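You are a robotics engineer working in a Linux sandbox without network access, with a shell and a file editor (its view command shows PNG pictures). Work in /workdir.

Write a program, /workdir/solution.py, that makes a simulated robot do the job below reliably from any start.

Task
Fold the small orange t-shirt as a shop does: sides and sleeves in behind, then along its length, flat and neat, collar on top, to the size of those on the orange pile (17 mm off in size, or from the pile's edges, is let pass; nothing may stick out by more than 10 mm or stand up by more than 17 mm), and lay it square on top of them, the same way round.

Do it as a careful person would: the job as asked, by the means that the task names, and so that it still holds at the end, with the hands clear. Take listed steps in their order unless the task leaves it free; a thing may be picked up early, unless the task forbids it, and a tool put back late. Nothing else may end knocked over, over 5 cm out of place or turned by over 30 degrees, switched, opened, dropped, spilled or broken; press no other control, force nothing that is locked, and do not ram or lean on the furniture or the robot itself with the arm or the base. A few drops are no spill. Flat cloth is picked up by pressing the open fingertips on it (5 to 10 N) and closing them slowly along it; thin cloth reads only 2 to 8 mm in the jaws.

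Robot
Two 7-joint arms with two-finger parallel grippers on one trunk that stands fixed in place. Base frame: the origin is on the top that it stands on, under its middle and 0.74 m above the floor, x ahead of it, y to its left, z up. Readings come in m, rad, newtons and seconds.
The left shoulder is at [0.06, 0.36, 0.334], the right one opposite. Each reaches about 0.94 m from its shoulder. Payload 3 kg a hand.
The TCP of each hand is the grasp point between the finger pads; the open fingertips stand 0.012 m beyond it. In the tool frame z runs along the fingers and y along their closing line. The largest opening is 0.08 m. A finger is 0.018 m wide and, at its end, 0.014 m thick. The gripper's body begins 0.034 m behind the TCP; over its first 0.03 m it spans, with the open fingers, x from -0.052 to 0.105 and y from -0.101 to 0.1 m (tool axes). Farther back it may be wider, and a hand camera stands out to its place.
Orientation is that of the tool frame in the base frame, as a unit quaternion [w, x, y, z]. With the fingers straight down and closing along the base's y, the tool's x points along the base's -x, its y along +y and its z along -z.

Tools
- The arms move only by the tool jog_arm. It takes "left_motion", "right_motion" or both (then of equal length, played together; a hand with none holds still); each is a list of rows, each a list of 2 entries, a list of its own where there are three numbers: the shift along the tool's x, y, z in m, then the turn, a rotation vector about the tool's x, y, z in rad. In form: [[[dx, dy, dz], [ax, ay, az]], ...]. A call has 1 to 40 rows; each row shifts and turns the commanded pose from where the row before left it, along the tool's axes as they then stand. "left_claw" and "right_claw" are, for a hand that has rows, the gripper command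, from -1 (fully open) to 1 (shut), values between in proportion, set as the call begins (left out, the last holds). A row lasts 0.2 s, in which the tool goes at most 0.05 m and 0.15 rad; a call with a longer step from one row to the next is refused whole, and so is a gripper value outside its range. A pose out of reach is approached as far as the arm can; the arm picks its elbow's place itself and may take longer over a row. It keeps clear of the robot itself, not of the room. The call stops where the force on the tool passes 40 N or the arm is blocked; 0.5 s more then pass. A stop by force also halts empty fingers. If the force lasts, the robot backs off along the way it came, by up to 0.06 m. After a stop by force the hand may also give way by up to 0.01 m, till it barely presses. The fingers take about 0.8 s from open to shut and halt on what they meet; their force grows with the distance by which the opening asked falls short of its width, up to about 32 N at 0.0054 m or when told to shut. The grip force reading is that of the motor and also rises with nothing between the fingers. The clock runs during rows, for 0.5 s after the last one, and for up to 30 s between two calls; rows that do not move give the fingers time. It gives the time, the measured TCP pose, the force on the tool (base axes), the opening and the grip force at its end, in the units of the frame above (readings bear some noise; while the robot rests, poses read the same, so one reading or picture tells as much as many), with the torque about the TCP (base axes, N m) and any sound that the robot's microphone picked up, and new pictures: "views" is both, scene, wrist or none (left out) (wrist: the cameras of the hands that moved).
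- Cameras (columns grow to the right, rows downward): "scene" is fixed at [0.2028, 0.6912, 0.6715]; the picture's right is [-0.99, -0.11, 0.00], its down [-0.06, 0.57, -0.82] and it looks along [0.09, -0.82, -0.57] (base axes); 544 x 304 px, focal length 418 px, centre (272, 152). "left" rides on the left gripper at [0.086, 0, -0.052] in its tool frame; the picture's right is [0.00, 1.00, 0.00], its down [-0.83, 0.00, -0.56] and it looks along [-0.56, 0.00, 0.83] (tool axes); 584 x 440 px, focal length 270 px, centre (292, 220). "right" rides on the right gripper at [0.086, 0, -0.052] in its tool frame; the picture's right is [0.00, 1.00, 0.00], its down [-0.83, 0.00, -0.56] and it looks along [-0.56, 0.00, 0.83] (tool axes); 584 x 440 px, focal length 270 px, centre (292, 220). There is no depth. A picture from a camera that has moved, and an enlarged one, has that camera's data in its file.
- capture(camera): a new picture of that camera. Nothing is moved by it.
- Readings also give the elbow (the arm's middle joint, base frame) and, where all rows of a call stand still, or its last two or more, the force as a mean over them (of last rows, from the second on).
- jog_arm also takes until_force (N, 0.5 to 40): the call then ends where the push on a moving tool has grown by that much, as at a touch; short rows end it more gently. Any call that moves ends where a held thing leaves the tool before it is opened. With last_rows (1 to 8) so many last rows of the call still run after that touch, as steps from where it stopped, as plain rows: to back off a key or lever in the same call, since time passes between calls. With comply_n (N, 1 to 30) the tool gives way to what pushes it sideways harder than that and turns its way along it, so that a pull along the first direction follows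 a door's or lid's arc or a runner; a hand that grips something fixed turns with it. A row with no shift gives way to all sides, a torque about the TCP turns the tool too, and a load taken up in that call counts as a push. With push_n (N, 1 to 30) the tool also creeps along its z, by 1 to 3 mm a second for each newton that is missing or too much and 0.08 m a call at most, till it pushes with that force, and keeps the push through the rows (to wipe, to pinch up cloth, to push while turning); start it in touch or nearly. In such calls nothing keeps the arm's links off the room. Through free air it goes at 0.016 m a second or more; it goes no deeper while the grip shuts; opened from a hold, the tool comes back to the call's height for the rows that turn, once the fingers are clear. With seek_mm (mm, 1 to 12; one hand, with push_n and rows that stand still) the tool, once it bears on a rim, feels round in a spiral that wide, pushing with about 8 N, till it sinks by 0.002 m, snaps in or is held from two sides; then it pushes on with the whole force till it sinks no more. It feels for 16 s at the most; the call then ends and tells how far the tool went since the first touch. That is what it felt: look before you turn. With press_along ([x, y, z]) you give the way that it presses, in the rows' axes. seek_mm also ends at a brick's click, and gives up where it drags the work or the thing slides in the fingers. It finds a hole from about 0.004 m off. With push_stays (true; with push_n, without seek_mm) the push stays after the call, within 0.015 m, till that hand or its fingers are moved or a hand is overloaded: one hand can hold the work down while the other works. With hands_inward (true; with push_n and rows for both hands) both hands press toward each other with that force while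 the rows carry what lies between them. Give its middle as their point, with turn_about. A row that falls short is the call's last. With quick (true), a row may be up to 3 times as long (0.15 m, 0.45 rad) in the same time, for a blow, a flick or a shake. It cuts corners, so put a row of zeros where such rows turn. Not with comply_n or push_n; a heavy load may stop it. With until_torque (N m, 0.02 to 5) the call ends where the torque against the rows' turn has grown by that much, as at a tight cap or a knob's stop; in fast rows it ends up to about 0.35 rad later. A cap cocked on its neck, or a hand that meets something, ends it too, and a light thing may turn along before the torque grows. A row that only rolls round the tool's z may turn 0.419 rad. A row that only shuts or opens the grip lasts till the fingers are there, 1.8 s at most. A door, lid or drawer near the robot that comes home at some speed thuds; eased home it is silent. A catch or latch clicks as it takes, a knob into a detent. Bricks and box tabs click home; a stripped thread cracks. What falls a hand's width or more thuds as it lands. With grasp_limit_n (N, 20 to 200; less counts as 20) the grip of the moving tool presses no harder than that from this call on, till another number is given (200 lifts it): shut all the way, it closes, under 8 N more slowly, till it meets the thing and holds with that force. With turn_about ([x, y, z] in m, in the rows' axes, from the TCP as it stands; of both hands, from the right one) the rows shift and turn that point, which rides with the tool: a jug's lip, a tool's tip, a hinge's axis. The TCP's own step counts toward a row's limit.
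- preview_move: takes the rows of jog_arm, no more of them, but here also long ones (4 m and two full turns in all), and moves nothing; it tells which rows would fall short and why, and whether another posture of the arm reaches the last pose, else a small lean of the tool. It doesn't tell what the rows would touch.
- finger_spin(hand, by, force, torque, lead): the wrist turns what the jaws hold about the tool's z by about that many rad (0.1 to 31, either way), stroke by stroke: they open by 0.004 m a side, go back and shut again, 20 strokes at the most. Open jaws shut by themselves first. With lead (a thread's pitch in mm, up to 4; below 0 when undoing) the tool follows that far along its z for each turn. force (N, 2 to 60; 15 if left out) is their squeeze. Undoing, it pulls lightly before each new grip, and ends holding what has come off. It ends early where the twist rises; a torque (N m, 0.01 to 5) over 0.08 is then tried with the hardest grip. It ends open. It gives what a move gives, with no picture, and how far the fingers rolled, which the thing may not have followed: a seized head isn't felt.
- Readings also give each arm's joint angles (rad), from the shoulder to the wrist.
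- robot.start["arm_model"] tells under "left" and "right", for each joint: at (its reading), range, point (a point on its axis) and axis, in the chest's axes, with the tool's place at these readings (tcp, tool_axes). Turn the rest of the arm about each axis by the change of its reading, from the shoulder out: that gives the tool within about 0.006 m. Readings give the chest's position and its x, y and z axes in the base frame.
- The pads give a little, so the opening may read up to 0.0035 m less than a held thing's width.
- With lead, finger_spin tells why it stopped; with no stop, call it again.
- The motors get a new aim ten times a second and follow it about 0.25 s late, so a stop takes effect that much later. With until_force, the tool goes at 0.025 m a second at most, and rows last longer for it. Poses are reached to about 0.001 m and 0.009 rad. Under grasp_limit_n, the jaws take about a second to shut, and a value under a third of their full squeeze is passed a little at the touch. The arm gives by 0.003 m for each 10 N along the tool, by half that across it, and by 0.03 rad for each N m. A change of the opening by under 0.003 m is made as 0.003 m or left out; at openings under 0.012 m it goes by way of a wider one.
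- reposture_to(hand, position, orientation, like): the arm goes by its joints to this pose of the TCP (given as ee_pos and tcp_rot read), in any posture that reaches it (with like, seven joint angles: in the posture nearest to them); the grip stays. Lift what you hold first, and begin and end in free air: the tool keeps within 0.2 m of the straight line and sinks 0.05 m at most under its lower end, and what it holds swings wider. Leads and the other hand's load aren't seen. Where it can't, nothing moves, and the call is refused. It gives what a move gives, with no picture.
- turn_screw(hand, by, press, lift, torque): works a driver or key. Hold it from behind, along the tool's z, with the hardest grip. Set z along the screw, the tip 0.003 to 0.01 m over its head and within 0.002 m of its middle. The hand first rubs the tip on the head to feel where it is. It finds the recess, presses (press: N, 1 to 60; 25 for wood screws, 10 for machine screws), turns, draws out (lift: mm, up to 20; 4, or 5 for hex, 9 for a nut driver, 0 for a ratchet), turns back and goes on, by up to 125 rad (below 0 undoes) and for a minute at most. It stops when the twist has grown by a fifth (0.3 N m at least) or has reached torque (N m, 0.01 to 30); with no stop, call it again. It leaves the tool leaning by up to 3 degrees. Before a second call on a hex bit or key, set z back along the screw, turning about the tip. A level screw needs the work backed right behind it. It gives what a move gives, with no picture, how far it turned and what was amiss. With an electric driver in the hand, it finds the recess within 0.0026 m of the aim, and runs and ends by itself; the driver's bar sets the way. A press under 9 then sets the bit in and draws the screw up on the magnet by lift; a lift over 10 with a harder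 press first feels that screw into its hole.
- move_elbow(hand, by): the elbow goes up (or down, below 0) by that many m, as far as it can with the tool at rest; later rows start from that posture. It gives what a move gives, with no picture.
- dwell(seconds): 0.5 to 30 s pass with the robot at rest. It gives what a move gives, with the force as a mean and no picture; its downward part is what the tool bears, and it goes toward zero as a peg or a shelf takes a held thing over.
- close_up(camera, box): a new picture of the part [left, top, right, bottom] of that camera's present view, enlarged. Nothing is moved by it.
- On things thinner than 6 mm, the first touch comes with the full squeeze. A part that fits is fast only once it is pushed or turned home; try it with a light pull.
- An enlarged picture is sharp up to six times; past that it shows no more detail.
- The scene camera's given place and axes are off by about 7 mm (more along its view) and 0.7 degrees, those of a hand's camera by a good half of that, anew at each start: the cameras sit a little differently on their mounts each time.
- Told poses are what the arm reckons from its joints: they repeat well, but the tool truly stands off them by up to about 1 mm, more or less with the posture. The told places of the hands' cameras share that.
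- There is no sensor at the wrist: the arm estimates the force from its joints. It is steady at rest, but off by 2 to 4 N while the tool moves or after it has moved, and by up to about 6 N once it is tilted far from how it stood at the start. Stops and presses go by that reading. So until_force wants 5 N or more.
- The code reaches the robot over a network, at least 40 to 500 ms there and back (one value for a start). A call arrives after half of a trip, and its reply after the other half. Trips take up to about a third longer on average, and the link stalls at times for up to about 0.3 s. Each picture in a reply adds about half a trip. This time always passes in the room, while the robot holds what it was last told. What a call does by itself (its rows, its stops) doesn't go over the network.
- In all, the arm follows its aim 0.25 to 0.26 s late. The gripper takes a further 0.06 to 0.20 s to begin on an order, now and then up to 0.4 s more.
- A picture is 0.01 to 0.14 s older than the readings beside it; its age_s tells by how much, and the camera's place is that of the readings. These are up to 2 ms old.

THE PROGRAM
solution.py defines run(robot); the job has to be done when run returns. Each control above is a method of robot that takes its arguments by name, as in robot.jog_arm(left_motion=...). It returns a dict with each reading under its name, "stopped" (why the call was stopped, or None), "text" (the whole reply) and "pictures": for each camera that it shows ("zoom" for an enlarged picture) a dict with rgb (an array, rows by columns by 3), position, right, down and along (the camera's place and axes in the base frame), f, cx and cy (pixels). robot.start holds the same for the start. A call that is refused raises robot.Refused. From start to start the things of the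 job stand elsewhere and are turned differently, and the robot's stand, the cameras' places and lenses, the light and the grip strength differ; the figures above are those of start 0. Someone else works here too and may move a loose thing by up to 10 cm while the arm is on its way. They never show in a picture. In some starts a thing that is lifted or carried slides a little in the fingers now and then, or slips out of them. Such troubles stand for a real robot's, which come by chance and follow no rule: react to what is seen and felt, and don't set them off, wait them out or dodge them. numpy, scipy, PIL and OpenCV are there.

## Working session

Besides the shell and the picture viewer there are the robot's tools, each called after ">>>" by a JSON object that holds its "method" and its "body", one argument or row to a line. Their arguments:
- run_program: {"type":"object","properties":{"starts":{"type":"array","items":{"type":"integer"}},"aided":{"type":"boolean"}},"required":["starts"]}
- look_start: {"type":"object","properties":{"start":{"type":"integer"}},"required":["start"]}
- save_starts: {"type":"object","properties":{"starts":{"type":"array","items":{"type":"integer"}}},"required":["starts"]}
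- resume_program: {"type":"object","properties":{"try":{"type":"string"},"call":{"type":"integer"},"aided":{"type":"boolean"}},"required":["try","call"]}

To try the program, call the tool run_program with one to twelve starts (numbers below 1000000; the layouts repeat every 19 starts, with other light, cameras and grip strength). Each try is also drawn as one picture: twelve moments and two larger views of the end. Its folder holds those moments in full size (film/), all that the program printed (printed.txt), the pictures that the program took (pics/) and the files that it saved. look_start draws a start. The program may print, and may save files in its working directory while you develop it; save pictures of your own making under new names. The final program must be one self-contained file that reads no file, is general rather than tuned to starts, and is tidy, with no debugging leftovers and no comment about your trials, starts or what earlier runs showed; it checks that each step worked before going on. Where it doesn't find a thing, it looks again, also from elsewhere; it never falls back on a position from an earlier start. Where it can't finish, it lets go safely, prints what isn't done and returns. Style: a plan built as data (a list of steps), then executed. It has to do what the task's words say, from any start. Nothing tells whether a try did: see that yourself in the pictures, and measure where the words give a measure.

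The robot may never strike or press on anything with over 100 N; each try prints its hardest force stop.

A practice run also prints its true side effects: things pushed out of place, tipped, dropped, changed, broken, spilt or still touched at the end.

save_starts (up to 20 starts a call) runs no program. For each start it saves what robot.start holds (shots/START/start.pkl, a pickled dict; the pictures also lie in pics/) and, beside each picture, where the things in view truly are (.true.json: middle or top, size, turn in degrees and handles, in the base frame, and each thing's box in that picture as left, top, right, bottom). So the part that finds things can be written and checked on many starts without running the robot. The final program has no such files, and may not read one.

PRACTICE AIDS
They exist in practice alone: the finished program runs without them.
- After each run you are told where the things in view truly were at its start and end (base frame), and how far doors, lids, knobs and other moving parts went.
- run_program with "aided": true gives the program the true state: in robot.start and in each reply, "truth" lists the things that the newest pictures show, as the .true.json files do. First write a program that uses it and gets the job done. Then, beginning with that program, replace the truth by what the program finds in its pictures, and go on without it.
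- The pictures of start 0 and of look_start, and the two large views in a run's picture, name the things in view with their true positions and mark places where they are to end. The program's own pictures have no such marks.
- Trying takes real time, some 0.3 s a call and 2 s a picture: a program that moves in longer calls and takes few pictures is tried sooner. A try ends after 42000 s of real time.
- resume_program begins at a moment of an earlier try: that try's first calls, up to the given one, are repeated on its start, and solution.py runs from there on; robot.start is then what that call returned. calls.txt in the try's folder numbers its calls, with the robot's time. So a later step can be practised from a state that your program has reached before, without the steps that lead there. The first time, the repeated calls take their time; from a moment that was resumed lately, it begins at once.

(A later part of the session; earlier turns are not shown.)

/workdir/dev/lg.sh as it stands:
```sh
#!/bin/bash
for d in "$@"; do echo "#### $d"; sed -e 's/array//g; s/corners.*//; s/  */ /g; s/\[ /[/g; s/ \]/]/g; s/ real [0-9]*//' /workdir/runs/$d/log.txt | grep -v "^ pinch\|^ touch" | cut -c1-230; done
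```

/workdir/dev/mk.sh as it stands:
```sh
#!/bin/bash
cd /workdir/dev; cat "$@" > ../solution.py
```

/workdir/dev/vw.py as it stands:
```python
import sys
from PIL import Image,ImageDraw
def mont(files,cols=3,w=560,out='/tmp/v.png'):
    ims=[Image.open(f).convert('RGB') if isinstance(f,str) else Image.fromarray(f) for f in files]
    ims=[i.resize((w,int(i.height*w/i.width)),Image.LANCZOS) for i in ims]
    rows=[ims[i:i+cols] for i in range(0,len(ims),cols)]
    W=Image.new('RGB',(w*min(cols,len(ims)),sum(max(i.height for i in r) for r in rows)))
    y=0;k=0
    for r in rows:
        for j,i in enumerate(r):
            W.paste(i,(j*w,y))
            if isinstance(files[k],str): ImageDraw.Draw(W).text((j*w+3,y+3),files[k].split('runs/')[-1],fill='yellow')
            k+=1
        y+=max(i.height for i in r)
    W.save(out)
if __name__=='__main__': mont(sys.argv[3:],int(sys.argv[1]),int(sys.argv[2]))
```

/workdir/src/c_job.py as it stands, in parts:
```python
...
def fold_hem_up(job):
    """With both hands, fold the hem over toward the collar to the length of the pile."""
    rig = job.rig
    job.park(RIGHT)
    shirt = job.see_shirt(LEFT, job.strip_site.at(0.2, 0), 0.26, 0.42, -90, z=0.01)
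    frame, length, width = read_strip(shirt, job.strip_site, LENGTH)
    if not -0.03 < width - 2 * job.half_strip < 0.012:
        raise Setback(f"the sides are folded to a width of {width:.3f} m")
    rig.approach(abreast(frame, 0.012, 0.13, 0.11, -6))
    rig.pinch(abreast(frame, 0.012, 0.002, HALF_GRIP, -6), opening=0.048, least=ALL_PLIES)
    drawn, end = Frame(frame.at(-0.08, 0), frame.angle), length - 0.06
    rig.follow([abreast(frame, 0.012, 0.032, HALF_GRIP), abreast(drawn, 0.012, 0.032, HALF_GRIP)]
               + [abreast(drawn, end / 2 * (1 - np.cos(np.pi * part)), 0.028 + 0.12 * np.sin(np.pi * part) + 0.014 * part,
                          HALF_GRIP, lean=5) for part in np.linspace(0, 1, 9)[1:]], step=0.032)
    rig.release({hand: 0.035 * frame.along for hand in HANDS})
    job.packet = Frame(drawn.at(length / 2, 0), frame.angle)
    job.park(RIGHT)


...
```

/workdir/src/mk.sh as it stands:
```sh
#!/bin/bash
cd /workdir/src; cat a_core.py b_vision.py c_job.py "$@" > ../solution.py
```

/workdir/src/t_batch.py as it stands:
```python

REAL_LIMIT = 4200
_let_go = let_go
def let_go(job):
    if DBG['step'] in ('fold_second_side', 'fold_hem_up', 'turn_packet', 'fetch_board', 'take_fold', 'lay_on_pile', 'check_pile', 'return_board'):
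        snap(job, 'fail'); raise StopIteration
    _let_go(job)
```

```bash
cd /workdir && sed -i 's/if not -0.03 < width - 2 \* job.half_strip < 0.012:/if not -0.03 < width - 2 * job.half_strip < 0.02:/' src/c_job.py && sed -i 's/REAL_LIMIT = 4200/REAL_LIMIT = 5000/' src/t_batch.py && src/mk.sh z_hook.py t_batch.py && python3 -m pyflakes solution.py 2>/dev/null | head
```

```text
(no output)
```

>>> {"method": "run_program", "body": {
  "starts": [19,20,21,22,24,26,28,31,32,33,36,37],
  "aided": true
}}

```text
start 19: the program ran to its end; ended at 758 s after 453 calls; force stops 0; side effects: kt board was pushed out of place; picture: runs/048_start19/film.png
truly, at the start (base frame, m): small orange t-shirt middle [0.178, 0.033, 0.022], its own corners (two of the hem, then the upper outer ends) [[0.227, 0.007, 0.003], [0.171, 0.033, 0.002], [0.208, 0.097, 0.001], [0.114, -0.072, 0.002]], the middle of its top edge [0.122, 0.048, 0.002], 22% lying open; folded orange t-shirt middle [0.448, 0.304, 0.037], turned 57.0 degrees; folded orange t-shirt middle [0.432, 0.303, 0.016], turned 54.0 degrees; shirt board middle [0.441, 0.303, 0.003], turned 55.0 degrees
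truly, at the end (base frame, m): small orange t-shirt middle [0.297, 0.11, 0.008], its own corners (two of the hem, then the upper outer ends) [[0.491, 0.166, 0.002], [0.438, 0.262, 0.01], [0.213, 0.012, 0.008], [0.35, -0.065, 0.008]], the middle of its top edge [0.121, 0.044, 0.002], 67% lying open; folded orange t-shirt middle [0.556, 0.473, 0.037], turned 59.0 degrees; folded orange t-shirt middle [0.54, 0.471, 0.016], turned 56.0 degrees; shirt board middle [0.549, 0.472, 0.003], turned 58.0 degrees

start 20: the program ran to its end; ended at 609 s after 287 calls; force stops 1, the hardest at 55 N; side effects: kt board was pushed out of place; kt tee is still touched; picture: runs/048_start20/film.png
truly, at the start (base frame, m): small orange t-shirt middle [0.265, 0.038, 0.022], its own corners (two of the hem, then the upper outer ends) [[0.316, 0.015, 0.003], [0.258, 0.037, 0.002], [0.291, 0.103, 0.001], [0.207, -0.071, 0.002]], the middle of its top edge [0.209, 0.049, 0.002], 22% lying open; folded orange t-shirt middle [0.531, 0.274, 0.037], turned 51.0 degrees; folded orange t-shirt middle [0.517, 0.276, 0.016], turned 49.0 degrees; shirt board middle [0.524, 0.274, 0.003], turned 50.0 degrees
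truly, at the end (base frame, m): small orange t-shirt middle [0.327, 0.067, 0.093], its own corners (two of the hem, then the upper outer ends) [[0.378, 0.1, 0.34], [0.332, 0.145, 0.06], [0.361, -0.115, 0.006], [0.321, 0.022, 0.023]], the middle of its top edge [0.191, 0.069, 0.002], 33% lying open; folded orange t-shirt middle [0.627, 0.399, 0.037], turned 54.0 degrees; folded orange t-shirt middle [0.611, 0.399, 0.016], turned 51.0 degrees; shirt board middle [0.62, 0.398, 0.003], turned 52.0 degrees

start 21: the program ran to its end; ended at 612 s after 304 calls; force stops 0; side effects: kt tee is still touched; picture: runs/048_start21/film.png
truly, at the start (base frame, m): small orange t-shirt middle [0.333, 0.108, 0.022], its own corners (two of the hem, then the upper outer ends) [[0.388, 0.105, 0.003], [0.326, 0.104, 0.002], [0.332, 0.178, 0.001], [0.319, -0.015, 0.001]], the middle of its top edge [0.276, 0.097, 0.002], 22% lying open; folded orange t-shirt middle [0.67, 0.362, 0.037], turned 23.0 degrees; folded orange t-shirt middle [0.661, 0.365, 0.016], turned 20.0 degrees; shirt board middle [0.664, 0.365, 0.003], turned 22.0 degrees
truly, at the end (base frame, m): small orange t-shirt middle [0.461, 0.09, 0.013], its own corners (two of the hem, then the upper outer ends) [[0.373, 0.29, 0.121], [0.404, 0.091, 0.002], [0.593, 0.032, 0.058], [0.26, 0.016, 0.007]], the middle of its top edge [0.502, -0.072, 0.002], 57% lying open; folded orange t-shirt middle [0.679, 0.373, 0.016], turned 21.0 degrees; folded orange t-shirt middle [0.688, 0.369, 0.037], turned 24.0 degrees; shirt board middle [0.682, 0.372, 0.003], turned 23.0 degrees

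start 22: the program ran to its end; ended at 569 s after 285 calls; force stops 0; side effects: kt board was pushed out of place; kt tee is still touched; picture: runs/048_start22/film.png
truly, at the start (base frame, m): small orange t-shirt middle [0.41, 0.063, 0.022], its own corners (two of the hem, then the upper outer ends) [[0.465, 0.068, 0.003], [0.404, 0.059, 0.002], [0.401, 0.133, 0.001], [0.411, -0.06, 0.002]], the middle of its top edge [0.355, 0.046, 0.002], 21% lying open; folded orange t-shirt middle [0.593, 0.224, 0.037], turned 37.0 degrees; folded orange t-shirt middle [0.588, 0.234, 0.016], turned 35.0 degrees; shirt board middle [0.586, 0.225, 0.003], turned 36.0 degrees
truly, at the end (base frame, m): small orange t-shirt middle [0.331, -0.063, 0.036], its own corners (two of the hem, then the upper outer ends) [[0.395, 0.077, 0.003], [0.366, 0.036, 0.002], [0.271, -0.046, 0.003], [0.374, -0.101, 0.001]], the middle of its top edge [0.32, -0.165, 0.178], 27% lying open

start 24: the program ran to its end; ended at 605 s after 290 calls; force stops 0; side effects: kt tee is still touched; picture: runs/048_start24/film.png
truly, at the start (base frame, m): small orange t-shirt middle [0.418, 0.038, 0.022], its own corners (two of the hem, then the upper outer ends) [[0.462, 0.005, 0.003], [0.41, 0.039, 0.002], [0.456, 0.097, 0.001], [0.338, -0.055, 0.002]], the middle of its top edge [0.365, 0.062, 0.002], 22% lying open; folded orange t-shirt middle [0.731, 0.303, 0.037], turned 66.0 degrees; folded orange t-shirt middle [0.719, 0.302, 0.016], turned 63.0 degrees; shirt board middle [0.724, 0.301, 0.003], turned 64.0 degrees
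truly, at the end (base frame, m): small orange t-shirt middle [0.331, -0.063, 0.03], its own corners (two of the hem, then the upper outer ends) [[0.326, 0.046, 0.015], [0.423, 0.091, 0.013], [0.395, -0.102, 0.008], [0.258, -0.06, 0.004]], the middle of its top edge [0.329, -0.183, 0.138], 32% lying open

start 26: the program ran to its end; ended at 635 s after 303 calls; force stops 0; side effects: kt board was pushed out of place; kt tee is still touched; picture: runs/048_start26/film.png
truly, at the start (base frame, m): small orange t-shirt middle [0.294, 0.146, 0.022], its own corners (two of the hem, then the upper outer ends) [[0.35, 0.141, 0.003], [0.288, 0.143, 0.002], [0.298, 0.216, 0.001], [0.274, 0.025, 0.002]], the middle of its top edge [0.237, 0.139, 0.002], 22% lying open; folded orange t-shirt middle [0.537, 0.405, 0.037], turned 27.0 degrees; folded orange t-shirt middle [0.529, 0.41, 0.016], turned 24.0 degrees; shirt board middle [0.53, 0.407, 0.003], turned 26.0 degrees
truly, at the end (base frame, m): small orange t-shirt middle [0.308, -0.097, 0.337], its own corners (two of the hem, then the upper outer ends) [[0.267, -0.116, 0.413], [0.287, -0.084, 0.536], [0.321, -0.177, 0.294], [0.309, -0.067, 0.217]], the middle of its top edge [0.263, -0.084, 0.207], 12% lying open; folded orange t-shirt middle [0.608, 0.442, 0.037], turned 28.0 degrees; folded orange t-shirt middle [0.601, 0.447, 0.016], turned 26.0 degrees; shirt board middle [0.602, 0.444, 0.003], turned 27.0 degrees

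start 28: the program ran to its end; ended at 564 s after 278 calls; force stops 0; side effects: kt board was pushed out of place; picture: runs/048_start28/film.png
truly, at the start (base frame, m): small orange t-shirt middle [0.322, 0.066, 0.022], its own corners (two of the hem, then the upper outer ends) [[0.364, 0.03, 0.003], [0.315, 0.067, 0.002], [0.364, 0.122, 0.001], [0.236, -0.023, 0.002]], the middle of its top edge [0.27, 0.093, 0.002], 22% lying open; folded orange t-shirt middle [0.589, 0.31, 0.037], turned 74.0 degrees; folded orange t-shirt middle [0.582, 0.311, 0.016], turned 71.0 degrees; shirt board middle [0.583, 0.307, 0.003], turned 73.0 degrees
truly, at the end (base frame, m): small orange t-shirt middle [0.322, 0.101, 0.006], its own corners (two of the hem, then the upper outer ends) [[0.476, 0.264, 0.007], [0.554, 0.174, 0.002], [0.362, -0.12, 0.007], [0.249, -0.002, 0.014]], the middle of its top edge [0.144, 0.012, 0.002], 66% lying open; folded orange t-shirt middle [0.625, 0.442, 0.037], turned 76.0 degrees; folded orange t-shirt middle [0.618, 0.442, 0.016], turned 73.0 degrees; shirt board middle [0.619, 0.439, 0.003], turned 75.0 degrees

start 31: the program ran to its end; ended at 610 s after 298 calls; force stops 0; side effects: kt board was pushed out of place; kt tee is still touched; picture: runs/048_start31/film.png
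truly, at the start (base frame, m): small orange t-shirt middle [0.2, 0.043, 0.022], its own corners (two of the hem, then the upper outer ends) [[0.254, 0.033, 0.003], [0.193, 0.041, 0.002], [0.209, 0.113, 0.001], [0.168, -0.076, 0.002]], the middle of its top edge [0.142, 0.041, 0.002], 22% lying open; folded orange t-shirt middle [0.488, 0.31, 0.037], turned 55.0 degrees; folded orange t-shirt middle [0.471, 0.309, 0.016], turned 52.0 degrees; shirt board middle [0.481, 0.309, 0.003], turned 54.0 degrees
truly, at the end (base frame, m): small orange t-shirt middle [0.341, -0.015, 0.121], its own corners (two of the hem, then the upper outer ends) [[0.406, -0.065, 0.014], [0.327, -0.079, 0.044], [0.319, -0.059, 0.118], [0.357, 0.078, 0.107]], the middle of its top edge [0.353, 0.013, 0.34], 17% lying open; folded orange t-shirt middle [0.586, 0.457, 0.037], turned 58.0 degrees; folded orange t-shirt middle [0.57, 0.456, 0.016], turned 55.0 degrees; shirt board middle [0.579, 0.456, 0.003], turned 56.0 degrees

start 32: the program ran to its end; ended at 288 s after 135 calls; force stops 1, the hardest at 57 N; side effects: kt board was pushed out of place; picture: runs/048_start32/film.png
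truly, at the start (base frame, m): small orange t-shirt middle [0.351, 0.061, 0.022], its own corners (two of the hem, then the upper outer ends) [[0.399, 0.032, 0.003], [0.344, 0.061, 0.002], [0.384, 0.123, 0.001], [0.28, -0.04, 0.002]], the middle of its top edge [0.296, 0.079, 0.002], 22% lying open; folded orange t-shirt middle [0.572, 0.166, 0.037], turned 45.0 degrees; folded orange t-shirt middle [0.563, 0.171, 0.016], turned 42.0 degrees; shirt board middle [0.565, 0.166, 0.003], turned 43.0 degrees
truly, at the end (base frame, m): small orange t-shirt middle [0.354, 0.039, 0.011], its own corners (two of the hem, then the upper outer ends) [[0.423, -0.052, 0.011], [0.473, -0.002, 0.006], [0.348, 0.019, 0.011], [0.415, 0.068, 0.008]], the middle of its top edge [0.422, -0.038, 0.002], 27% lying open; folded orange t-shirt middle [0.707, 0.303, 0.037], turned 46.0 degrees; folded orange t-shirt middle [0.697, 0.307, 0.016], turned 44.0 degrees; shirt board middle [0.701, 0.303, 0.003], turned 45.0 degrees

start 33: the program ran to its end; ended at 783 s after 447 calls; force stops 0; side effects: kt board was pushed out of place; picture: runs/048_start33/film.png
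truly, at the start (base frame, m): small orange t-shirt middle [0.248, 0.156, 0.022], its own corners (two of the hem, then the upper outer ends) [[0.298, 0.132, 0.003], [0.241, 0.155, 0.002], [0.275, 0.22, 0.001], [0.187, 0.049, 0.002]], the middle of its top edge [0.192, 0.169, 0.002], 22% lying open; folded orange t-shirt middle [0.51, 0.29, 0.037], turned 60.0 degrees; folded orange t-shirt middle [0.494, 0.288, 0.016], turned 58.0 degrees; shirt board middle [0.503, 0.289, 0.003], turned 59.0 degrees
truly, at the end (base frame, m): small orange t-shirt middle [0.282, 0.118, 0.007], its own corners (two of the hem, then the upper outer ends) [[0.441, 0.276, 0.005], [0.477, 0.175, 0.002], [0.332, -0.058, 0.011], [0.212, 0.013, 0.009]], the middle of its top edge [0.104, 0.046, 0.002], 67% lying open; folded orange t-shirt middle [0.594, 0.449, 0.037], turned 63.0 degrees; folded orange t-shirt middle [0.58, 0.448, 0.016], turned 60.0 degrees; shirt board middle [0.588, 0.447, 0.003], turned 62.0 degrees

start 36: the program ran to its end; ended at 568 s after 260 calls; force stops 0; side effects: kt board was pushed out of place; picture: runs/048_start36/film.png
truly, at the start (base frame, m): small orange t-shirt middle [0.276, 0.008, 0.022], its own corners (two of the hem, then the upper outer ends) [[0.331, -0.005, 0.003], [0.27, 0.006, 0.002], [0.288, 0.077, 0.001], [0.241, -0.11, 0.002]], the middle of its top edge [0.219, 0.008, 0.002], 22% lying open; folded orange t-shirt middle [0.623, 0.245, 0.037], turned 28.0 degrees; folded orange t-shirt middle [0.616, 0.251, 0.016], turned 25.0 degrees; shirt board middle [0.617, 0.247, 0.003], turned 27.0 degrees
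truly, at the end (base frame, m): small orange t-shirt middle [0.369, 0.091, 0.007], its own corners (two of the hem, then the upper outer ends) [[0.605, 0.109, 0.002], [0.488, 0.247, 0.02], [0.287, -0.001, 0.017], [0.416, -0.125, 0.007]], the middle of its top edge [0.202, 0.022, 0.002], 64% lying open; folded orange t-shirt middle [0.74, 0.308, 0.037], turned 29.0 degrees; folded orange t-shirt middle [0.733, 0.314, 0.016], turned 27.0 degrees; shirt board middle [0.734, 0.31, 0.003], turned 28.0 degrees

start 37: the program ran to its end; ended at 604 s after 288 calls; force stops 1, the hardest at 47 N; side effects: kt board was pushed out of place; kt tee is still touched; picture: runs/048_start37/film.png
truly, at the start (base frame, m): small orange t-shirt middle [0.213, -0.051, 0.022], its own corners (two of the hem, then the upper outer ends) [[0.262, -0.078, 0.003], [0.206, -0.051, 0.002], [0.243, 0.012, 0.001], [0.147, -0.155, 0.002]], the middle of its top edge [0.157, -0.035, 0.002], 22% lying open; folded orange t-shirt middle [0.422, 0.192, 0.037], turned 57.0 degrees; folded orange t-shirt middle [0.406, 0.19, 0.016], turned 54.0 degrees; shirt board middle [0.415, 0.191, 0.003], turned 56.0 degrees
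truly, at the end (base frame, m): small orange t-shirt middle [0.292, -0.083, 0.359], its own corners (two of the hem, then the upper outer ends) [[0.315, -0.026, 0.287], [0.338, -0.093, 0.133], [0.248, -0.099, 0.166], [0.31, -0.088, 0.612]], the middle of its top edge [0.31, -0.159, 0.391], 14% lying open; folded orange t-shirt middle [0.542, 0.386, 0.037], turned 59.0 degrees; folded orange t-shirt middle [0.526, 0.384, 0.016], turned 57.0 degrees; shirt board middle [0.535, 0.384, 0.003], turned 58.0 degrees
```

```bash
cd /workdir; for s in 19 20 21 22 24 26 28 31 32 33 36 37; do echo "#### $s"; grep "PRINT\|lowest\|corner \[\|  flat\|strip\|STEP lay_folded" runs/048_start$s/log.txt | sed -e 's/array//g; s/  */ /g; s/\[ /[/g; s/ \]/]/g; s/ real [0-9]*//; s/PRINT Could not/X/' | cut -c1-170 | head -24; done
```

```text
#### 19
 lowest [-0.041 -0.037 -0.509] -138
 corner [0.377 -0.113 0.] 8 angle 110 cuff False span 0.340 yaw -85
 corner [0.252 -0.149 0.] 148 angle 113 cuff True span 0.235 yaw -85
 flat [0.534 -0.153 0.] 169.5 [-0.016 -0.137] [0.302 -0.248] it lies face up, its length is off
STEP lay_folded call 90 t=186 ('l', 0.0027) ('r', 0.0041)
 flat [0.525 -0.122 0.] 172.0 [-0.01 -0.106] [0.316 -0.236] the fold is off its line
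 flat [0.525 -0.122 0.] 172.0 [-0.009 -0.106] [0.317 -0.236] the fold is off its line
STEP lay_folded call 109 t=230 ('l', 0.0027) ('r', 0.0041)
 flat [0.524 -0.137 0.] 172.7 [0.008 -0.136] [0.319 -0.21] it lies face up
 flat [0.524 -0.137 0.] 172.4 [0.007 -0.135] [0.318 -0.211] it lies face up
STEP lay_folded call 125 t=269 ('l', 0.0034) ('r', 0.0042)
 flat [0.528 -0.13 0.] 171.5 [0.005 -0.121] [0.326 -0.2] the sleeve is not spread
X check that it lies flat: the sleeve is not spread.
 lowest [0.055 -0.037 -0.518] -33
 corner [0.414 -0.135 0.] 27 angle 84 cuff False span 0.361 yaw 23
 corner [0.209 -0.172 0.] 147 angle 118 cuff False span 0.284 yaw 23
 flat [0.52 -0.145 0.] 174.7 [0.017 -0.132] [0.339 -0.225] the fold is crooked
STEP lay_folded call 196 t=422 ('l', 0.0022) ('r', 0.0041)
 flat [0.51 -0.123 0.] 172.2 [0.069 -0.209] [0.279 -0.219] the fold is crooked, the fold is off its line, the hem's corner is tucked in
X check that it lies flat: the shirt has not opened out.
X pick it up by a sleeve: the right hand can't get to the cloth.
X pick it up by a sleeve: the right hand can't get to the cloth.
X pick it up by a sleeve: the right hand can't get to the cloth.
X pick it up by a sleeve: the right hand can't get to the cloth.
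#### 20
 lowest [-0.019 -0.035 -0.514] -118
 corner [0.432 -0.147 0.] 25 angle 113 cuff False span 0.371 yaw 195
 corner [0.199 -0.15 0.] 149 angle 115 cuff True span 0.285 yaw 195
 flat [0.541 -0.134 0.] 174.3 [0.013 -0.152] [0.325 -0.253] it lies face up
STEP lay_folded call 84 t=183 ('l', 0.0027) ('r', 0.004)
 flat [0.52 -0.13 0.] 170.7 [-0.006 -0.115] [0.301 -0.232] the fold is off its line
 flat [0.52 -0.13 0.] 170.8 [-0.005 -0.116] [0.302 -0.232] the fold is off its line
X take it along the line of the first fold: no cloth in the left hand.
 lowest [0.018 0.026 -0.444] 56
 corner [0.393 -0.135 0.] 39 angle 142 cuff False span 0.308 yaw -80
X take the corner of its hem: the right hand does not hold a sleeve's end.
 lowest [-0.064 0.004 -0.48] 176
 corner [0.385 -0.18 0.] 14 angle 110 cuff False span 0.302 yaw 161
 lowest [0.033 0.042 -0.472] 52
 corner [0.368 -0.145 0.] 39 angle 108 cuff False span 0.300 yaw 180
X take the corner of its hem: the hem's corner does not trail.
 lowest [0.014 0.045 -0.506] 73
 corner [0.41 -0.191 0.] 8 angle 109 cuff True span 0.333 yaw -85
X take the corner of its hem: the right hand does not hold a sleeve's end.
 lowest [0.009 -0.013 -0.523] -56
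 corner [0.389 -0.156 0.] 33 angle 127 cuff False span 0.327 yaw 10
 corner [0.248 -0.152 0.] 145 angle 108 cuff True span 0.242 yaw 10
 flat [0.528 -0.189 0.] 163.8 [-0.007 -0.102] [0.276 -0.246] its length is off, the fold is crooked, the fold is off its line
X take it along the line of the first fold: the arm was stopped: stopped in row 1 (right hand): the force on the tool passed its limit at 55 N (the readings are from afte
#### 21
 lowest [-0.005 -0.04 -0.517] -97
 corner [0.404 -0.14 0.] 42 angle 107 cuff True span 0.368 yaw 51
X take the corner of its hem: the right hand does not hold a sleeve's end.
 lowest [-0.022 -0.053 -0.491] -112
 corner [0.396 -0.115 0.] 49 angle 118 cuff True span 0.372 yaw 95
X take the corner of its hem: the right hand does not hold a sleeve's end.
 lowest [-0.051 0.05 -0.503] 136
 corner [0.357 -0.124 0.] 25 angle 156 cuff False span 0.342 yaw 195
 lowest [0.053 0.045 -0.512] 41
 corner [0.363 -0.115 0.] 45 angle 138 cuff False span 0.353 yaw 195
X take the corner of its hem: the hem's corner does not trail.
 lowest [-0.035 -0.05 -0.482] -125
 corner [0.415 -0.132 0.] 54 angle 131 cuff True span 0.370 yaw 118
X take the corner of its hem: the right hand does not hold a sleeve's end.
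 lowest [-0.051 -0.001 -0.5] -178
 corner [0.395 -0.143 0.] 36 angle 128 cuff False span 0.360 yaw 165
 corner [0.2 -0.166 0.] 151 angle 105 cuff True span 0.290 yaw 165
 flat [0.537 -0.172 0.] 174.7 [0.01 -0.146] [0.329 -0.236] it lies face up
STEP lay_folded call 216 t=427 ('l', 0.0024) ('r', 0.0038)
 flat [0.523 -0.163 0.] 172.4 [-0.005 -0.107] [0.308 -0.217] the fold is off its line
 flat [0.522 -0.165 0.] 171.9 [-0.006 -0.105] [0.306 -0.217] the fold is off its line
STEP lay_folded call 235 t=471 ('l', 0.0032) ('r', 0.0036)
 flat [0.526 -0.159 0.] 172.7 [-0. -0.115] [0.32 -0.213] the fold is off its line
 flat [0.526 -0.159 0.] 172.7 [-0.002 -0.116] [0.32 -0.213] the fold is off its line
#### 22
 lowest [0.001 -0.049 -0.514] -89
 corner [0.414 -0.147 0.] 46 angle 105 cuff False span 0.374 yaw 50
 corner [0.204 -0.155 0.] 148 angle 112 cuff True span 0.281 yaw 50
 flat [0.526 -0.159 0.] 175.7 [0.022 -0.177] [0.349 -0.242] it lies face up, its length is off
STEP lay_folded call 84 t=169 ('l', 0.0023) ('r', 0.0064)
 flat [0.498 -0.138 0.] 174.0 [0.008 -0.128] [0.318 -0.201] its length is off, the fold is off its line
 flat [0.498 -0.138 0.] 174.0 [0.009 -0.129] [0.318 -0.202] its length is off, the fold is off its line
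X take it along the line of the first fold: no cloth in the left hand.
 lowest [-0.088 -0.008 -0.473] -175
 corner [0.399 -0.189 0.] 22 angle 117 cuff False span 0.321 yaw 178
 corner [0.361 -0.117 0.] 163 angle 139 cuff False span 0.123 yaw 178
X take the other sleeve: the left hand does not hold the hem's corner.
 lowest [0.035 -0.063 -0.492] -61
 corner [0.386 -0.139 0.] 52 angle 112 cuff False span 0.349 yaw 33
 corner [0.224 -0.193 0.] 150 angle 116 cuff True span 0.280 yaw 33
 flat [0.543 -0.167 0.] 176.1 [0.035 -0.099] [0.34 -0.221] it lies face up, the fold is crooked, the hem's corner is tucked in, the sleeve is not spread
STEP lay_folded call 211 t=420 ('l', 0.0023) ('r', 0.0038)
 flat [0.512 -0.154 0.] 176.3 [0.059 -0.158] [0.318 -0.173] the fold is crooked, the hem's corner is tucked in, the sleeve is not spread
 flat [0.512 -0.154 0.] 176.3 [0.059 -0.158] [0.318 -0.173] the fold is crooked, the hem's corner is tucked in, the sleeve is not spread
X take it along the line of the first fold: no cloth in the left hand.
 lowest [-0.029 0.003 -0.451] 174
 corner [0.416 -0.142 0.] 50 angle 123 cuff False span 0.347 yaw 158
X take the corner of its hem: the right hand does not hold a sleeve's end.
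 lowest [0.032 -0.004 -0.484] -8
#### 24
 lowest [-0.02 -0.036 -0.515] -119
 corner [0.425 -0.164 0.] 27 angle 117 cuff False span 0.376 yaw 195
 corner [0.208 -0.149 0.] 149 angle 114 cuff True span 0.276 yaw 195
 flat [0.536 -0.169 0.] 174.5 [0.009 -0.171] [0.336 -0.259] it lies face up
STEP lay_folded call 84 t=175 ('l', 0.0019) ('r', 0.0042)
 flat [0.504 -0.16 0.] 173.2 [0.075 -0.199] [0.298 -0.212] the fold is crooked, the fold is off its line, the hem's corner is tucked in
 flat [0.504 -0.16 0.] 173.2 [0.075 -0.199] [0.298 -0.212] the fold is crooked, the fold is off its line, the hem's corner is tucked in
STEP lay_folded call 103 t=218 ('l', 0.0029) ('r', 0.004)
 flat [0.523 -0.16 0.] 173.3 [0.023 -0.124] [0.268 -0.188] it lies face up, the fold is crooked, the fold is off its line, the sleeve is not spread
 flat [0.523 -0.16 0.] 173.2 [0.023 -0.124] [0.268 -0.188] it lies face up, the fold is crooked, the fold is off its line, the sleeve is not spread
STEP lay_folded call 122 t=259 ('l', 0.0032) ('r', 0.0036)
 flat [0.521 -0.154 0.] 174.1 [0.015 -0.112] [0.281 -0.163] the fold is crooked, the fold is off its line
X check that it lies flat: the fold is crooked, the fold is off its line.
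 lowest [-0.035 0.002 -0.442] 176
 corner [0.424 -0.185 0.] 28 angle 122 cuff False span 0.326 yaw 162
X take the corner of its hem: the right hand does not hold a sleeve's end.
 lowest [-0.024 -0.021 -0.476] -140
 corner [0.395 -0.197 0.] 36 angle 154 cuff False span 0.316 yaw 113
 lowest [0.027 0.031 -0.481] 48
 corner [0.396 -0.157 0.] 28 angle 113 cuff False span 0.340 yaw 136
 corner [0.401 -0.083 0.] 148 angle 134 cuff False span 0.072 yaw 136
X take the other sleeve: the left hand does not hold the hem's corner.
 lowest [-0.009 -0. -0.476] -178
 corner [0.374 -0.183 0.] 23 angle 127 cuff False span 0.306 yaw 172
#### 26
 lowest [-0.007 -0.04 -0.517] -100
 corner [0.426 -0.134 0.] 42 angle 110 cuff False span 0.369 yaw 195
 corner [0.212 -0.147 0.] 146 angle 116 cuff True span 0.271 yaw 195
 flat [0.538 -0.137 0.] 174.4 [0.002 -0.138] [0.326 -0.244] it lies face up
STEP lay_folded call 84 t=174 ('l', 0.0022) ('r', 0.0033)
 flat [0.509 -0.118 0.] 173.6 [0.087 -0.209] [0.282 -0.19] the fold is crooked, the fold is off its line, the hem's corner is tucked in, the sleeve is not spread
X check that it lies flat: the shirt has not opened out.
 lowest [-0.022 0.058 -0.457] 111
 corner [0.418 -0.181 0.] 18 angle 94 cuff False span 0.317 yaw 195
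X take the corner of its hem: the right hand does not hold a sleeve's end.
X pick it up by a sleeve: no cloth in the right hand.
 lowest [0.005 -0.013 -0.477] -67
 corner [0.371 -0.171 0.] 37 angle 139 cuff False span 0.291 yaw 36
 lowest [-0.009 0.009 -0.479] 136
 corner [0.376 -0.173 0.] 51 angle 106 cuff False span 0.296 yaw -29
X take the corner of its hem: the hem's corner does not trail.
 lowest [-0.11 0.03 -0.474] 165
 corner [0.418 -0.186 0.] 17 angle 96 cuff False span 0.325 yaw 181
 corner [0.369 -0.144 0.] 153 angle 155 cuff False span 0.131 yaw 181
X take the other sleeve: the left hand does not hold the hem's corner.
 lowest [-0.011 -0.009 -0.472] -141
 corner [0.353 -0.149 0.] 33 angle 141 cuff False span 0.285 yaw 109
 lowest [-0.04 0.001 -0.476] 179
 corner [0.352 -0.186 0.] 48 angle 138 cuff False span 0.267 yaw 1
#### 28
 lowest [-0.028 -0.011 -0.512] -158
 corner [0.374 -0.143 0.] 47 angle 104 cuff False span 0.344 yaw -85
 corner [0.216 -0.161 0.] 154 angle 118 cuff True span 0.273 yaw -85
 flat [0.557 -0.212 0.] 165.7 [-0.008 -0.043] [0.277 -0.235] it lies face up, the fold is crooked, the fold is off its line, the hem's corner is tucked in, the sleeve is 
STEP lay_folded call 86 t=164 ('l', 0.0029) ('r', 0.0042)
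 flat [0.522 -0.178 0.] 170.0 [0.004 -0.007] [0.259 -0.194] the fold is crooked, the fold is off its line, the sleeve is not spread
 flat [0.522 -0.178 0.] 170.0 [0.004 -0.007] [0.259 -0.194] the fold is crooked, the fold is off its line, the sleeve is not spread
STEP lay_folded call 102 t=203 ('l', 0.0034) ('r', 0.0043)
 flat [0.51 -0.174 0.] 171.0 [0.001 0.001] [0.209 -0.158] it lies face up, its length is off, the fold is crooked, the fold is off its line, the hem's corner is tucked in
 flat [0.51 -0.174 0.] 171.0 [0.001 0.001] [0.209 -0.158] it lies face up, its length is off, the fold is crooked, the fold is off its line, the hem's corner is tucked in
STEP lay_folded call 118 t=242 ('l', 0.004) ('r', 0.0041)
 flat [0.494 -0.154 0.] 170.9 [0.018 -0.032] [0.287 -0.085] it lies face up, its length is off, the fold is crooked, the fold is off its line, the sleeve is not spread
X check that it lies flat: it lies face up, its length is off, the fold is crooked, the fold is off its line, the sleeve is not spread.
 lowest [0.006 -0.065 -0.497] -85
 corner [0.427 -0.161 0.] 40 angle 128 cuff False span 0.376 yaw 124
 corner [0.298 -0.186 0.] 155 angle 144 cuff False span 0.212 yaw 124
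X take it along the line of the first fold: the shirt does not lie where it should.
 lowest [-0.059 0.021 -0.428] 160
 corner [0.413 -0.149 0.] 28 angle 109 cuff True span 0.325 yaw 178
X take the corner of its hem: the right hand does not hold a sleeve's end.
 lowest [-0.003 0.033 -0.512] 95
 corner [0.382 -0.175 0.] 24 angle 105 cuff False span 0.331 yaw -85
 corner [0.237 -0.154 0.] 137 angle 112 cuff True span 0.251 yaw -85
 flat [0.561 -0.185 0.] 171.9 [-0.009 -0.101] [0.303 -0.231] it lies face up, the fold is crooked, the fold is off its line
#### 31
 lowest [-0.007 -0.036 -0.508] -101
 corner [0.427 -0.168 0.] 16 angle 110 cuff False span 0.357 yaw 195
 corner [0.2 -0.149 0.] 147 angle 115 cuff True span 0.284 yaw 195
 flat [0.541 -0.139 0.] 171.8 [0.002 -0.12] [0.321 -0.258] it lies face up
X take it along the line of the first fold: no cloth in the left hand.
 lowest [0.009 -0.026 -0.474] -70
 corner [0.404 -0.176 0.] 21 angle 152 cuff False span 0.316 yaw 47
 lowest [0.031 0.043 -0.486] 54
 corner [0.393 -0.137 0.] 34 angle 93 cuff False span 0.331 yaw 64
 corner [0.329 -0.112 0.] 162 angle 125 cuff False span 0.150 yaw 64
X take the other sleeve: the left hand does not hold the hem's corner.
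 lowest [0.048 -0.056 -0.432] -49
 corner [0.446 -0.173 0.] 11 angle 120 cuff False span 0.332 yaw 11
X take the corner of its hem: the right hand does not hold a sleeve's end.
 lowest [-0.006 -0.02 -0.469] -105
 corner [0.408 -0.171 0.] 33 angle 132 cuff False span 0.319 yaw 195
X take the corner of its hem: the right hand does not hold a sleeve's end.
 lowest [-0.027 -0.011 -0.473] -158
 corner [0.397 -0.158 0.] 31 angle 178 cuff False span 0.316 yaw 131
 lowest [-0.001 0.036 -0.478] 91
 corner [0.381 -0.145 0.] 31 angle 185 cuff False span 0.312 yaw 111
X take the corner of its hem: the hem's corner does not trail.
 lowest [-0.069 0.031 -0.467] 156
 corner [0.427 -0.181 0.] 37 angle 118 cuff False span 0.332 yaw 176
#### 32
 lowest [-0.003 -0.04 -0.507] -94
 corner [0.422 -0.166 0.] 25 angle 120 cuff False span 0.372 yaw 195
 corner [0.204 -0.149 0.] 149 angle 119 cuff True span 0.281 yaw 195
 flat [0.537 -0.169 0.] 174.8 [0.008 -0.159] [0.329 -0.248] it lies face up
STEP lay_folded call 84 t=178 ('l', 0.0025) ('r', 0.0035)
 flat [0.523 -0.166 0.] 171.7 [0.003 -0.13] [0.313 -0.213] 
 strip [0.475 -0.28 0.] 177.5 [0.419 0.17]
 strip [0.361 -0.279 0.] 178.5 [0.21 0.185]
X bring the pile within reach: the arm was stopped: stopped in row 6 (left hand): the force on the tool passed its limit at 57 N (the readings are from after the stop); t
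#### 33
 lowest [-0.015 -0.037 -0.515] -112
 corner [0.424 -0.146 0.] 31 angle 129 cuff False span 0.361 yaw 195
 corner [0.208 -0.15 0.] 148 angle 118 cuff True span 0.277 yaw 195
 flat [0.537 -0.145 0.] 170.9 [0.002 -0.126] [0.309 -0.234] it lies face up
X take it along the line of the first fold: no cloth in the left hand.
 lowest [0.027 -0.018 -0.443] -33
 corner [0.401 -0.187 0.] 30 angle 176 cuff False span 0.287 yaw 29
X take the corner of its hem: the right hand does not hold a sleeve's end.
 lowest [-0.047 -0.023 -0.49] -154
 corner [0.371 -0.095 0.] 44 angle 111 cuff False span 0.337 yaw 129
 corner [0.23 -0.205 0.] 157 angle 117 cuff True span 0.281 yaw 129
 flat [0.534 -0.115 0.] 176.6 [0.014 -0.138] [0.34 -0.231] it lies face up
STEP lay_folded call 176 t=396 ('l', 0.0022) ('r', 0.0041)
 flat [0.511 -0.103 0.] 173.7 [0.081 -0.205] [0.292 -0.205] the fold is crooked, the fold is off its line, the hem's corner is tucked in
X check that it lies flat: the shirt has not opened out.
X pick it up by a sleeve: the right hand can't get to the cloth.
X pick it up by a sleeve: the right hand can't get to the cloth.
X pick it up by a sleeve: the right hand can't get to the cloth.
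X pick it up by a sleeve: the right hand can't get to the cloth.
X pick it up by a sleeve: the right hand can't get to the cloth.
X pick it up by a sleeve: the right hand can't get to the cloth.
X pick it up by a sleeve: the right hand can't get to the cloth.
X pick it up by a sleeve: the right hand can't get to the cloth.
X pick it up by a sleeve: the right hand can't get to the cloth.
#### 36
X pick it up by a sleeve: no cloth in the right hand.
 lowest [-0.047 -0.03 -0.412] -147
 corner [0.414 -0.193 0.] 14 angle 112 cuff False span 0.294 yaw 132
X take the corner of its hem: the right hand does not hold a sleeve's end.
 lowest [-0.006 0.02 -0.51] 107
 corner [0.375 -0.195 0.] 2 angle 124 cuff True span 0.315 yaw 195
X take the corner of its hem: the right hand does not hold a sleeve's end.
 lowest [-0.051 0.011 -0.505] 167
 corner [0.384 -0.155 0.] 48 angle 117 cuff False span 0.344 yaw 159
 corner [0.287 -0.168 0.] 153 angle 119 cuff True span 0.213 yaw 159
 flat [0.481 -0.211 0.] 162.7 [0.014 -0.134] [0.148 -0.213] it lies face up, its length is off, the sleeve is not spread
X take it along the line of the first fold: the shirt has not opened out.
 lowest [-0.003 0.029 -0.498] 95
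 corner [0.391 -0.176 0.] 40 angle 108 cuff False span 0.337 yaw -45
 corner [0.212 -0.134 0.] 150 angle 122 cuff False span 0.267 yaw -45
 flat [0.481 -0.195 0.] 166.8 [0.005 -0.115] [0.178 -0.242] its length is off, the fold is crooked, the fold is off its line, the sleeve is not spread
X take it along the line of the first fold: the shirt has not opened out.
 lowest [-0.079 -0. -0.488] -180
 corner [0.404 -0.165 0.] 31 angle 108 cuff False span 0.350 yaw 163
 corner [0.274 -0.191 0.] 155 angle 109 cuff True span 0.235 yaw 163
#### 37
 lowest [-0.032 -0.028 -0.514] -138
 corner [0.381 -0.143 0.] 8 angle 138 cuff False span 0.346 yaw -85
 lowest [0.001 0.041 -0.527] 89
 corner [0.386 -0.14 0.] 9 angle 132 cuff False span 0.353 yaw -85
 corner [0.264 -0.141 0.] 146 angle 116 cuff True span 0.222 yaw -85
 flat [0.473 -0.205 0.] 167.6 [-0.007 -0.118] [0.259 -0.229] its length is off, the fold is off its line, the sleeve is not spread
STEP lay_folded call 99 t=209 ('l', 0.0032) ('r', 0.0043)
 flat [0.469 -0.162 0.] 171.8 [-0.004 -0.097] [0.302 -0.214] the fold is off its line
 flat [0.469 -0.162 0.] 171.8 [-0.004 -0.097] [0.303 -0.214] the fold is off its line
STEP lay_folded call 115 t=250 ('l', 0.0043) ('r', 0.0036)
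 flat [0.479 -0.173 0.] 170.9 [-0.01 -0.082] [0.288 -0.198] the fold is crooked, the fold is off its line, the sleeve is not spread
 flat [0.479 -0.173 0.] 170.9 [-0.01 -0.082] [0.288 -0.198] the fold is crooked, the fold is off its line, the sleeve is not spread
STEP lay_folded call 131 t=292 ('l', 0.004) ('r', 0.0036)
 flat [0.47 -0.167 0.] 171.7 [0.001 -0.109] [0.308 -0.189] the fold is off its line, the sleeve is not spread
X check that it lies flat: the fold is off its line, the sleeve is not spread.
 lowest [-0.03 0. -0.432] 179
 corner [0.39 -0.195 0.] 26 angle 155 cuff False span 0.286 yaw 182
X take the corner of its hem: the right hand does not hold a sleeve's end.
 lowest [-0.037 -0.045 -0.463] -129
 corner [0.42 -0.171 0.] 35 angle 116 cuff False span 0.341 yaw 195
X take the corner of its hem: the right hand does not hold a sleeve's end.
 lowest [0.023 -0.058 -0.518] -69
 corner [0.426 -0.178 0.] 20 angle 117 cuff False span 0.369 yaw 44
 corner [0.253 -0.179 0.] 155 angle 147 cuff False span 0.247 yaw 44
```

```bash
cd /workdir && f=(); for s in 19 20 24 26 31 33; do a=$(ls runs/048_start$s/*take_fold_line.pkl | head -1); n=${a##*/}; n=$((10#${n%%_*}+1)); f+=($a $(ls runs/048_start$s/${n}_*.pkl)); done; python3 dev/v2.py 4 400 o 0.32 -0.2 0.28 0.006 "${f[@]}"; for s in 19 20 24 26 31 33 32; do echo "## $s"; awk '/STEP take_fold_line/{c++} c==1' runs/048_start$s/log.txt | grep -m4 "pinch\|touch" | sed -e 's/array//g; s/  */ /g; s/\[ /[/g; s/ \]/]/g' | cut -c1-200; done
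```

```text
## 19
 pinch {'l': (([0.527, -0.215, 0.]), -100, 'z0.0151'), 'r': (([0.162, -0.169, 0.]), 170, 'z0.0152')}
 touch 87 ('l', ([0.528, -0.216, 0.015]), 0.0027, [-3.2, 0.7, 6.7]) ('r', ([0.162, -0.169, 0.015]), 0.0041, [1.2, -0.2, 3.3]) gap 0.368
 touch 90 ('l', ([0.528, -0.217, 0.015]), 0.0027, [-3.6, -0.7, 9.8]) gap 0.369
## 20
 pinch {'l': (([0.519, -0.211, 0.]), -96, 'z0.0153'), 'r': (([0.135, -0.189, 0.]), 174, 'z0.0157')}
 touch 81 ('l', ([0.519, -0.21 , 0.015]), 0.0023, [0.8, 0.6, 5.9]) ('r', ([0.136, -0.189, 0.015]), 0.004, [-0.9, 0.8, 5.9]) gap 0.383
 touch 84 ('l', ([0.519, -0.212, 0.014]), 0.0027, [0.5, -1.7, 8.9]) gap 0.384
## 24
 pinch {'l': (([0.511, -0.264, 0.]), -96, 'z0.0158'), 'r': (([0.12, -0.23, 0.]), 174, 'z0.0153')}
 touch 81 ('l', ([0.511, -0.265, 0.016]), 0.0017, [0.0, 0.0, 6.1]) ('r', ([0.121, -0.23 , 0.015]), 0.0042, [-1.9, 2.1, 5.4]) gap 0.392
 touch 84 ('l', ([0.512, -0.266, 0.014]), 0.0019, [-4.0, 0.6, 15.9]) gap 0.392
## 26
 pinch {'l': (([0.524, -0.199, 0.]), -96, 'z0.0164'), 'r': (([0.14 , -0.181, 0.]), 174, 'z0.0156')}
 touch 81 ('l', ([0.524, -0.199, 0.015]), 0.0022, [-1.1, -1.0, 5.9]) ('r', ([0.141, -0.181, 0.015]), 0.0037, [-1.0, -0.3, 7.1]) gap 0.384
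 touch 84 ('l', ([0.524, -0.199, 0.015]), 0.0022, [0.4, 0.6, 5.1]) gap 0.384
 pinch {'r': (([0.512, -0.049, 0.]), -53, 'z0.0169')}
## 31
 pinch {'l': (([0.521, -0.188, 0.]), -98, 'z0.0170'), 'r': (([0.132, -0.184, 0.]), 172, 'z0.0169')}
 touch 87 ('l', ([0.522, -0.189, 0.016]), 0.0, [-1.0, -1.2, 6.2]) ('r', ([0.133, -0.183, 0.015]), 0.0037, [1.4, -1.9, 5.8]) gap 0.389
 pinch {'r': (([0.419, -0.098, 0.]), -54, 'z0.0170')}
 touch 105 ('r', ([0.42 , -0.098, 0.017]), 0.0018, [-0.9, -1.2, 6.5]) gap 0.268
## 33
 pinch {'l': (([0.52 , -0.194, 0.]), -99, 'z0.0173'), 'r': (([0.138, -0.163, 0.]), 171, 'z0.0147')}
 touch 81 ('l', ([0.521, -0.194, 0.015]), 0.0, [-1.5, -0.4, 6.1]) ('r', ([0.139, -0.163, 0.015]), 0.0033, [0.9, 1.2, 6.3]) gap 0.383
 pinch {'r': (([0.392, -0.077, 0.]), -35, 'z0.0166')}
 touch 99 ('r', ([0.394, -0.077, 0.016]), 0.003, [-1.5, -1.9, 6.6]) gap 0.275
## 32
 pinch {'l': (([0.518, -0.252, 0.]), -95, 'z0.0145'), 'r': (([0.132, -0.221, 0.]), 175, 'z0.0179')}
 touch 81 ('l', ([0.518, -0.252, 0.014]), 0.0024, [-1.4, -2.1, 6.3]) ('r', ([0.133, -0.221, 0.015]), 0.0028, [1.1, 1.5, 5.6]) gap 0.386
 touch 84 ('l', ([0.518, -0.253, 0.014]), 0.0025, [-3.8, -3.4, 15.4]) ('r', ([0.134, -0.22 , 0.014]), 0.0035, [-2.0, -4.5, 35.1]) gap 0.385
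 pinch {'l': (([0.484, -0.285, 0.]), -8, 'z0.0152'), 'r': (([0.189, -0.325, 0.]), -8, 'z0.0182')}
```

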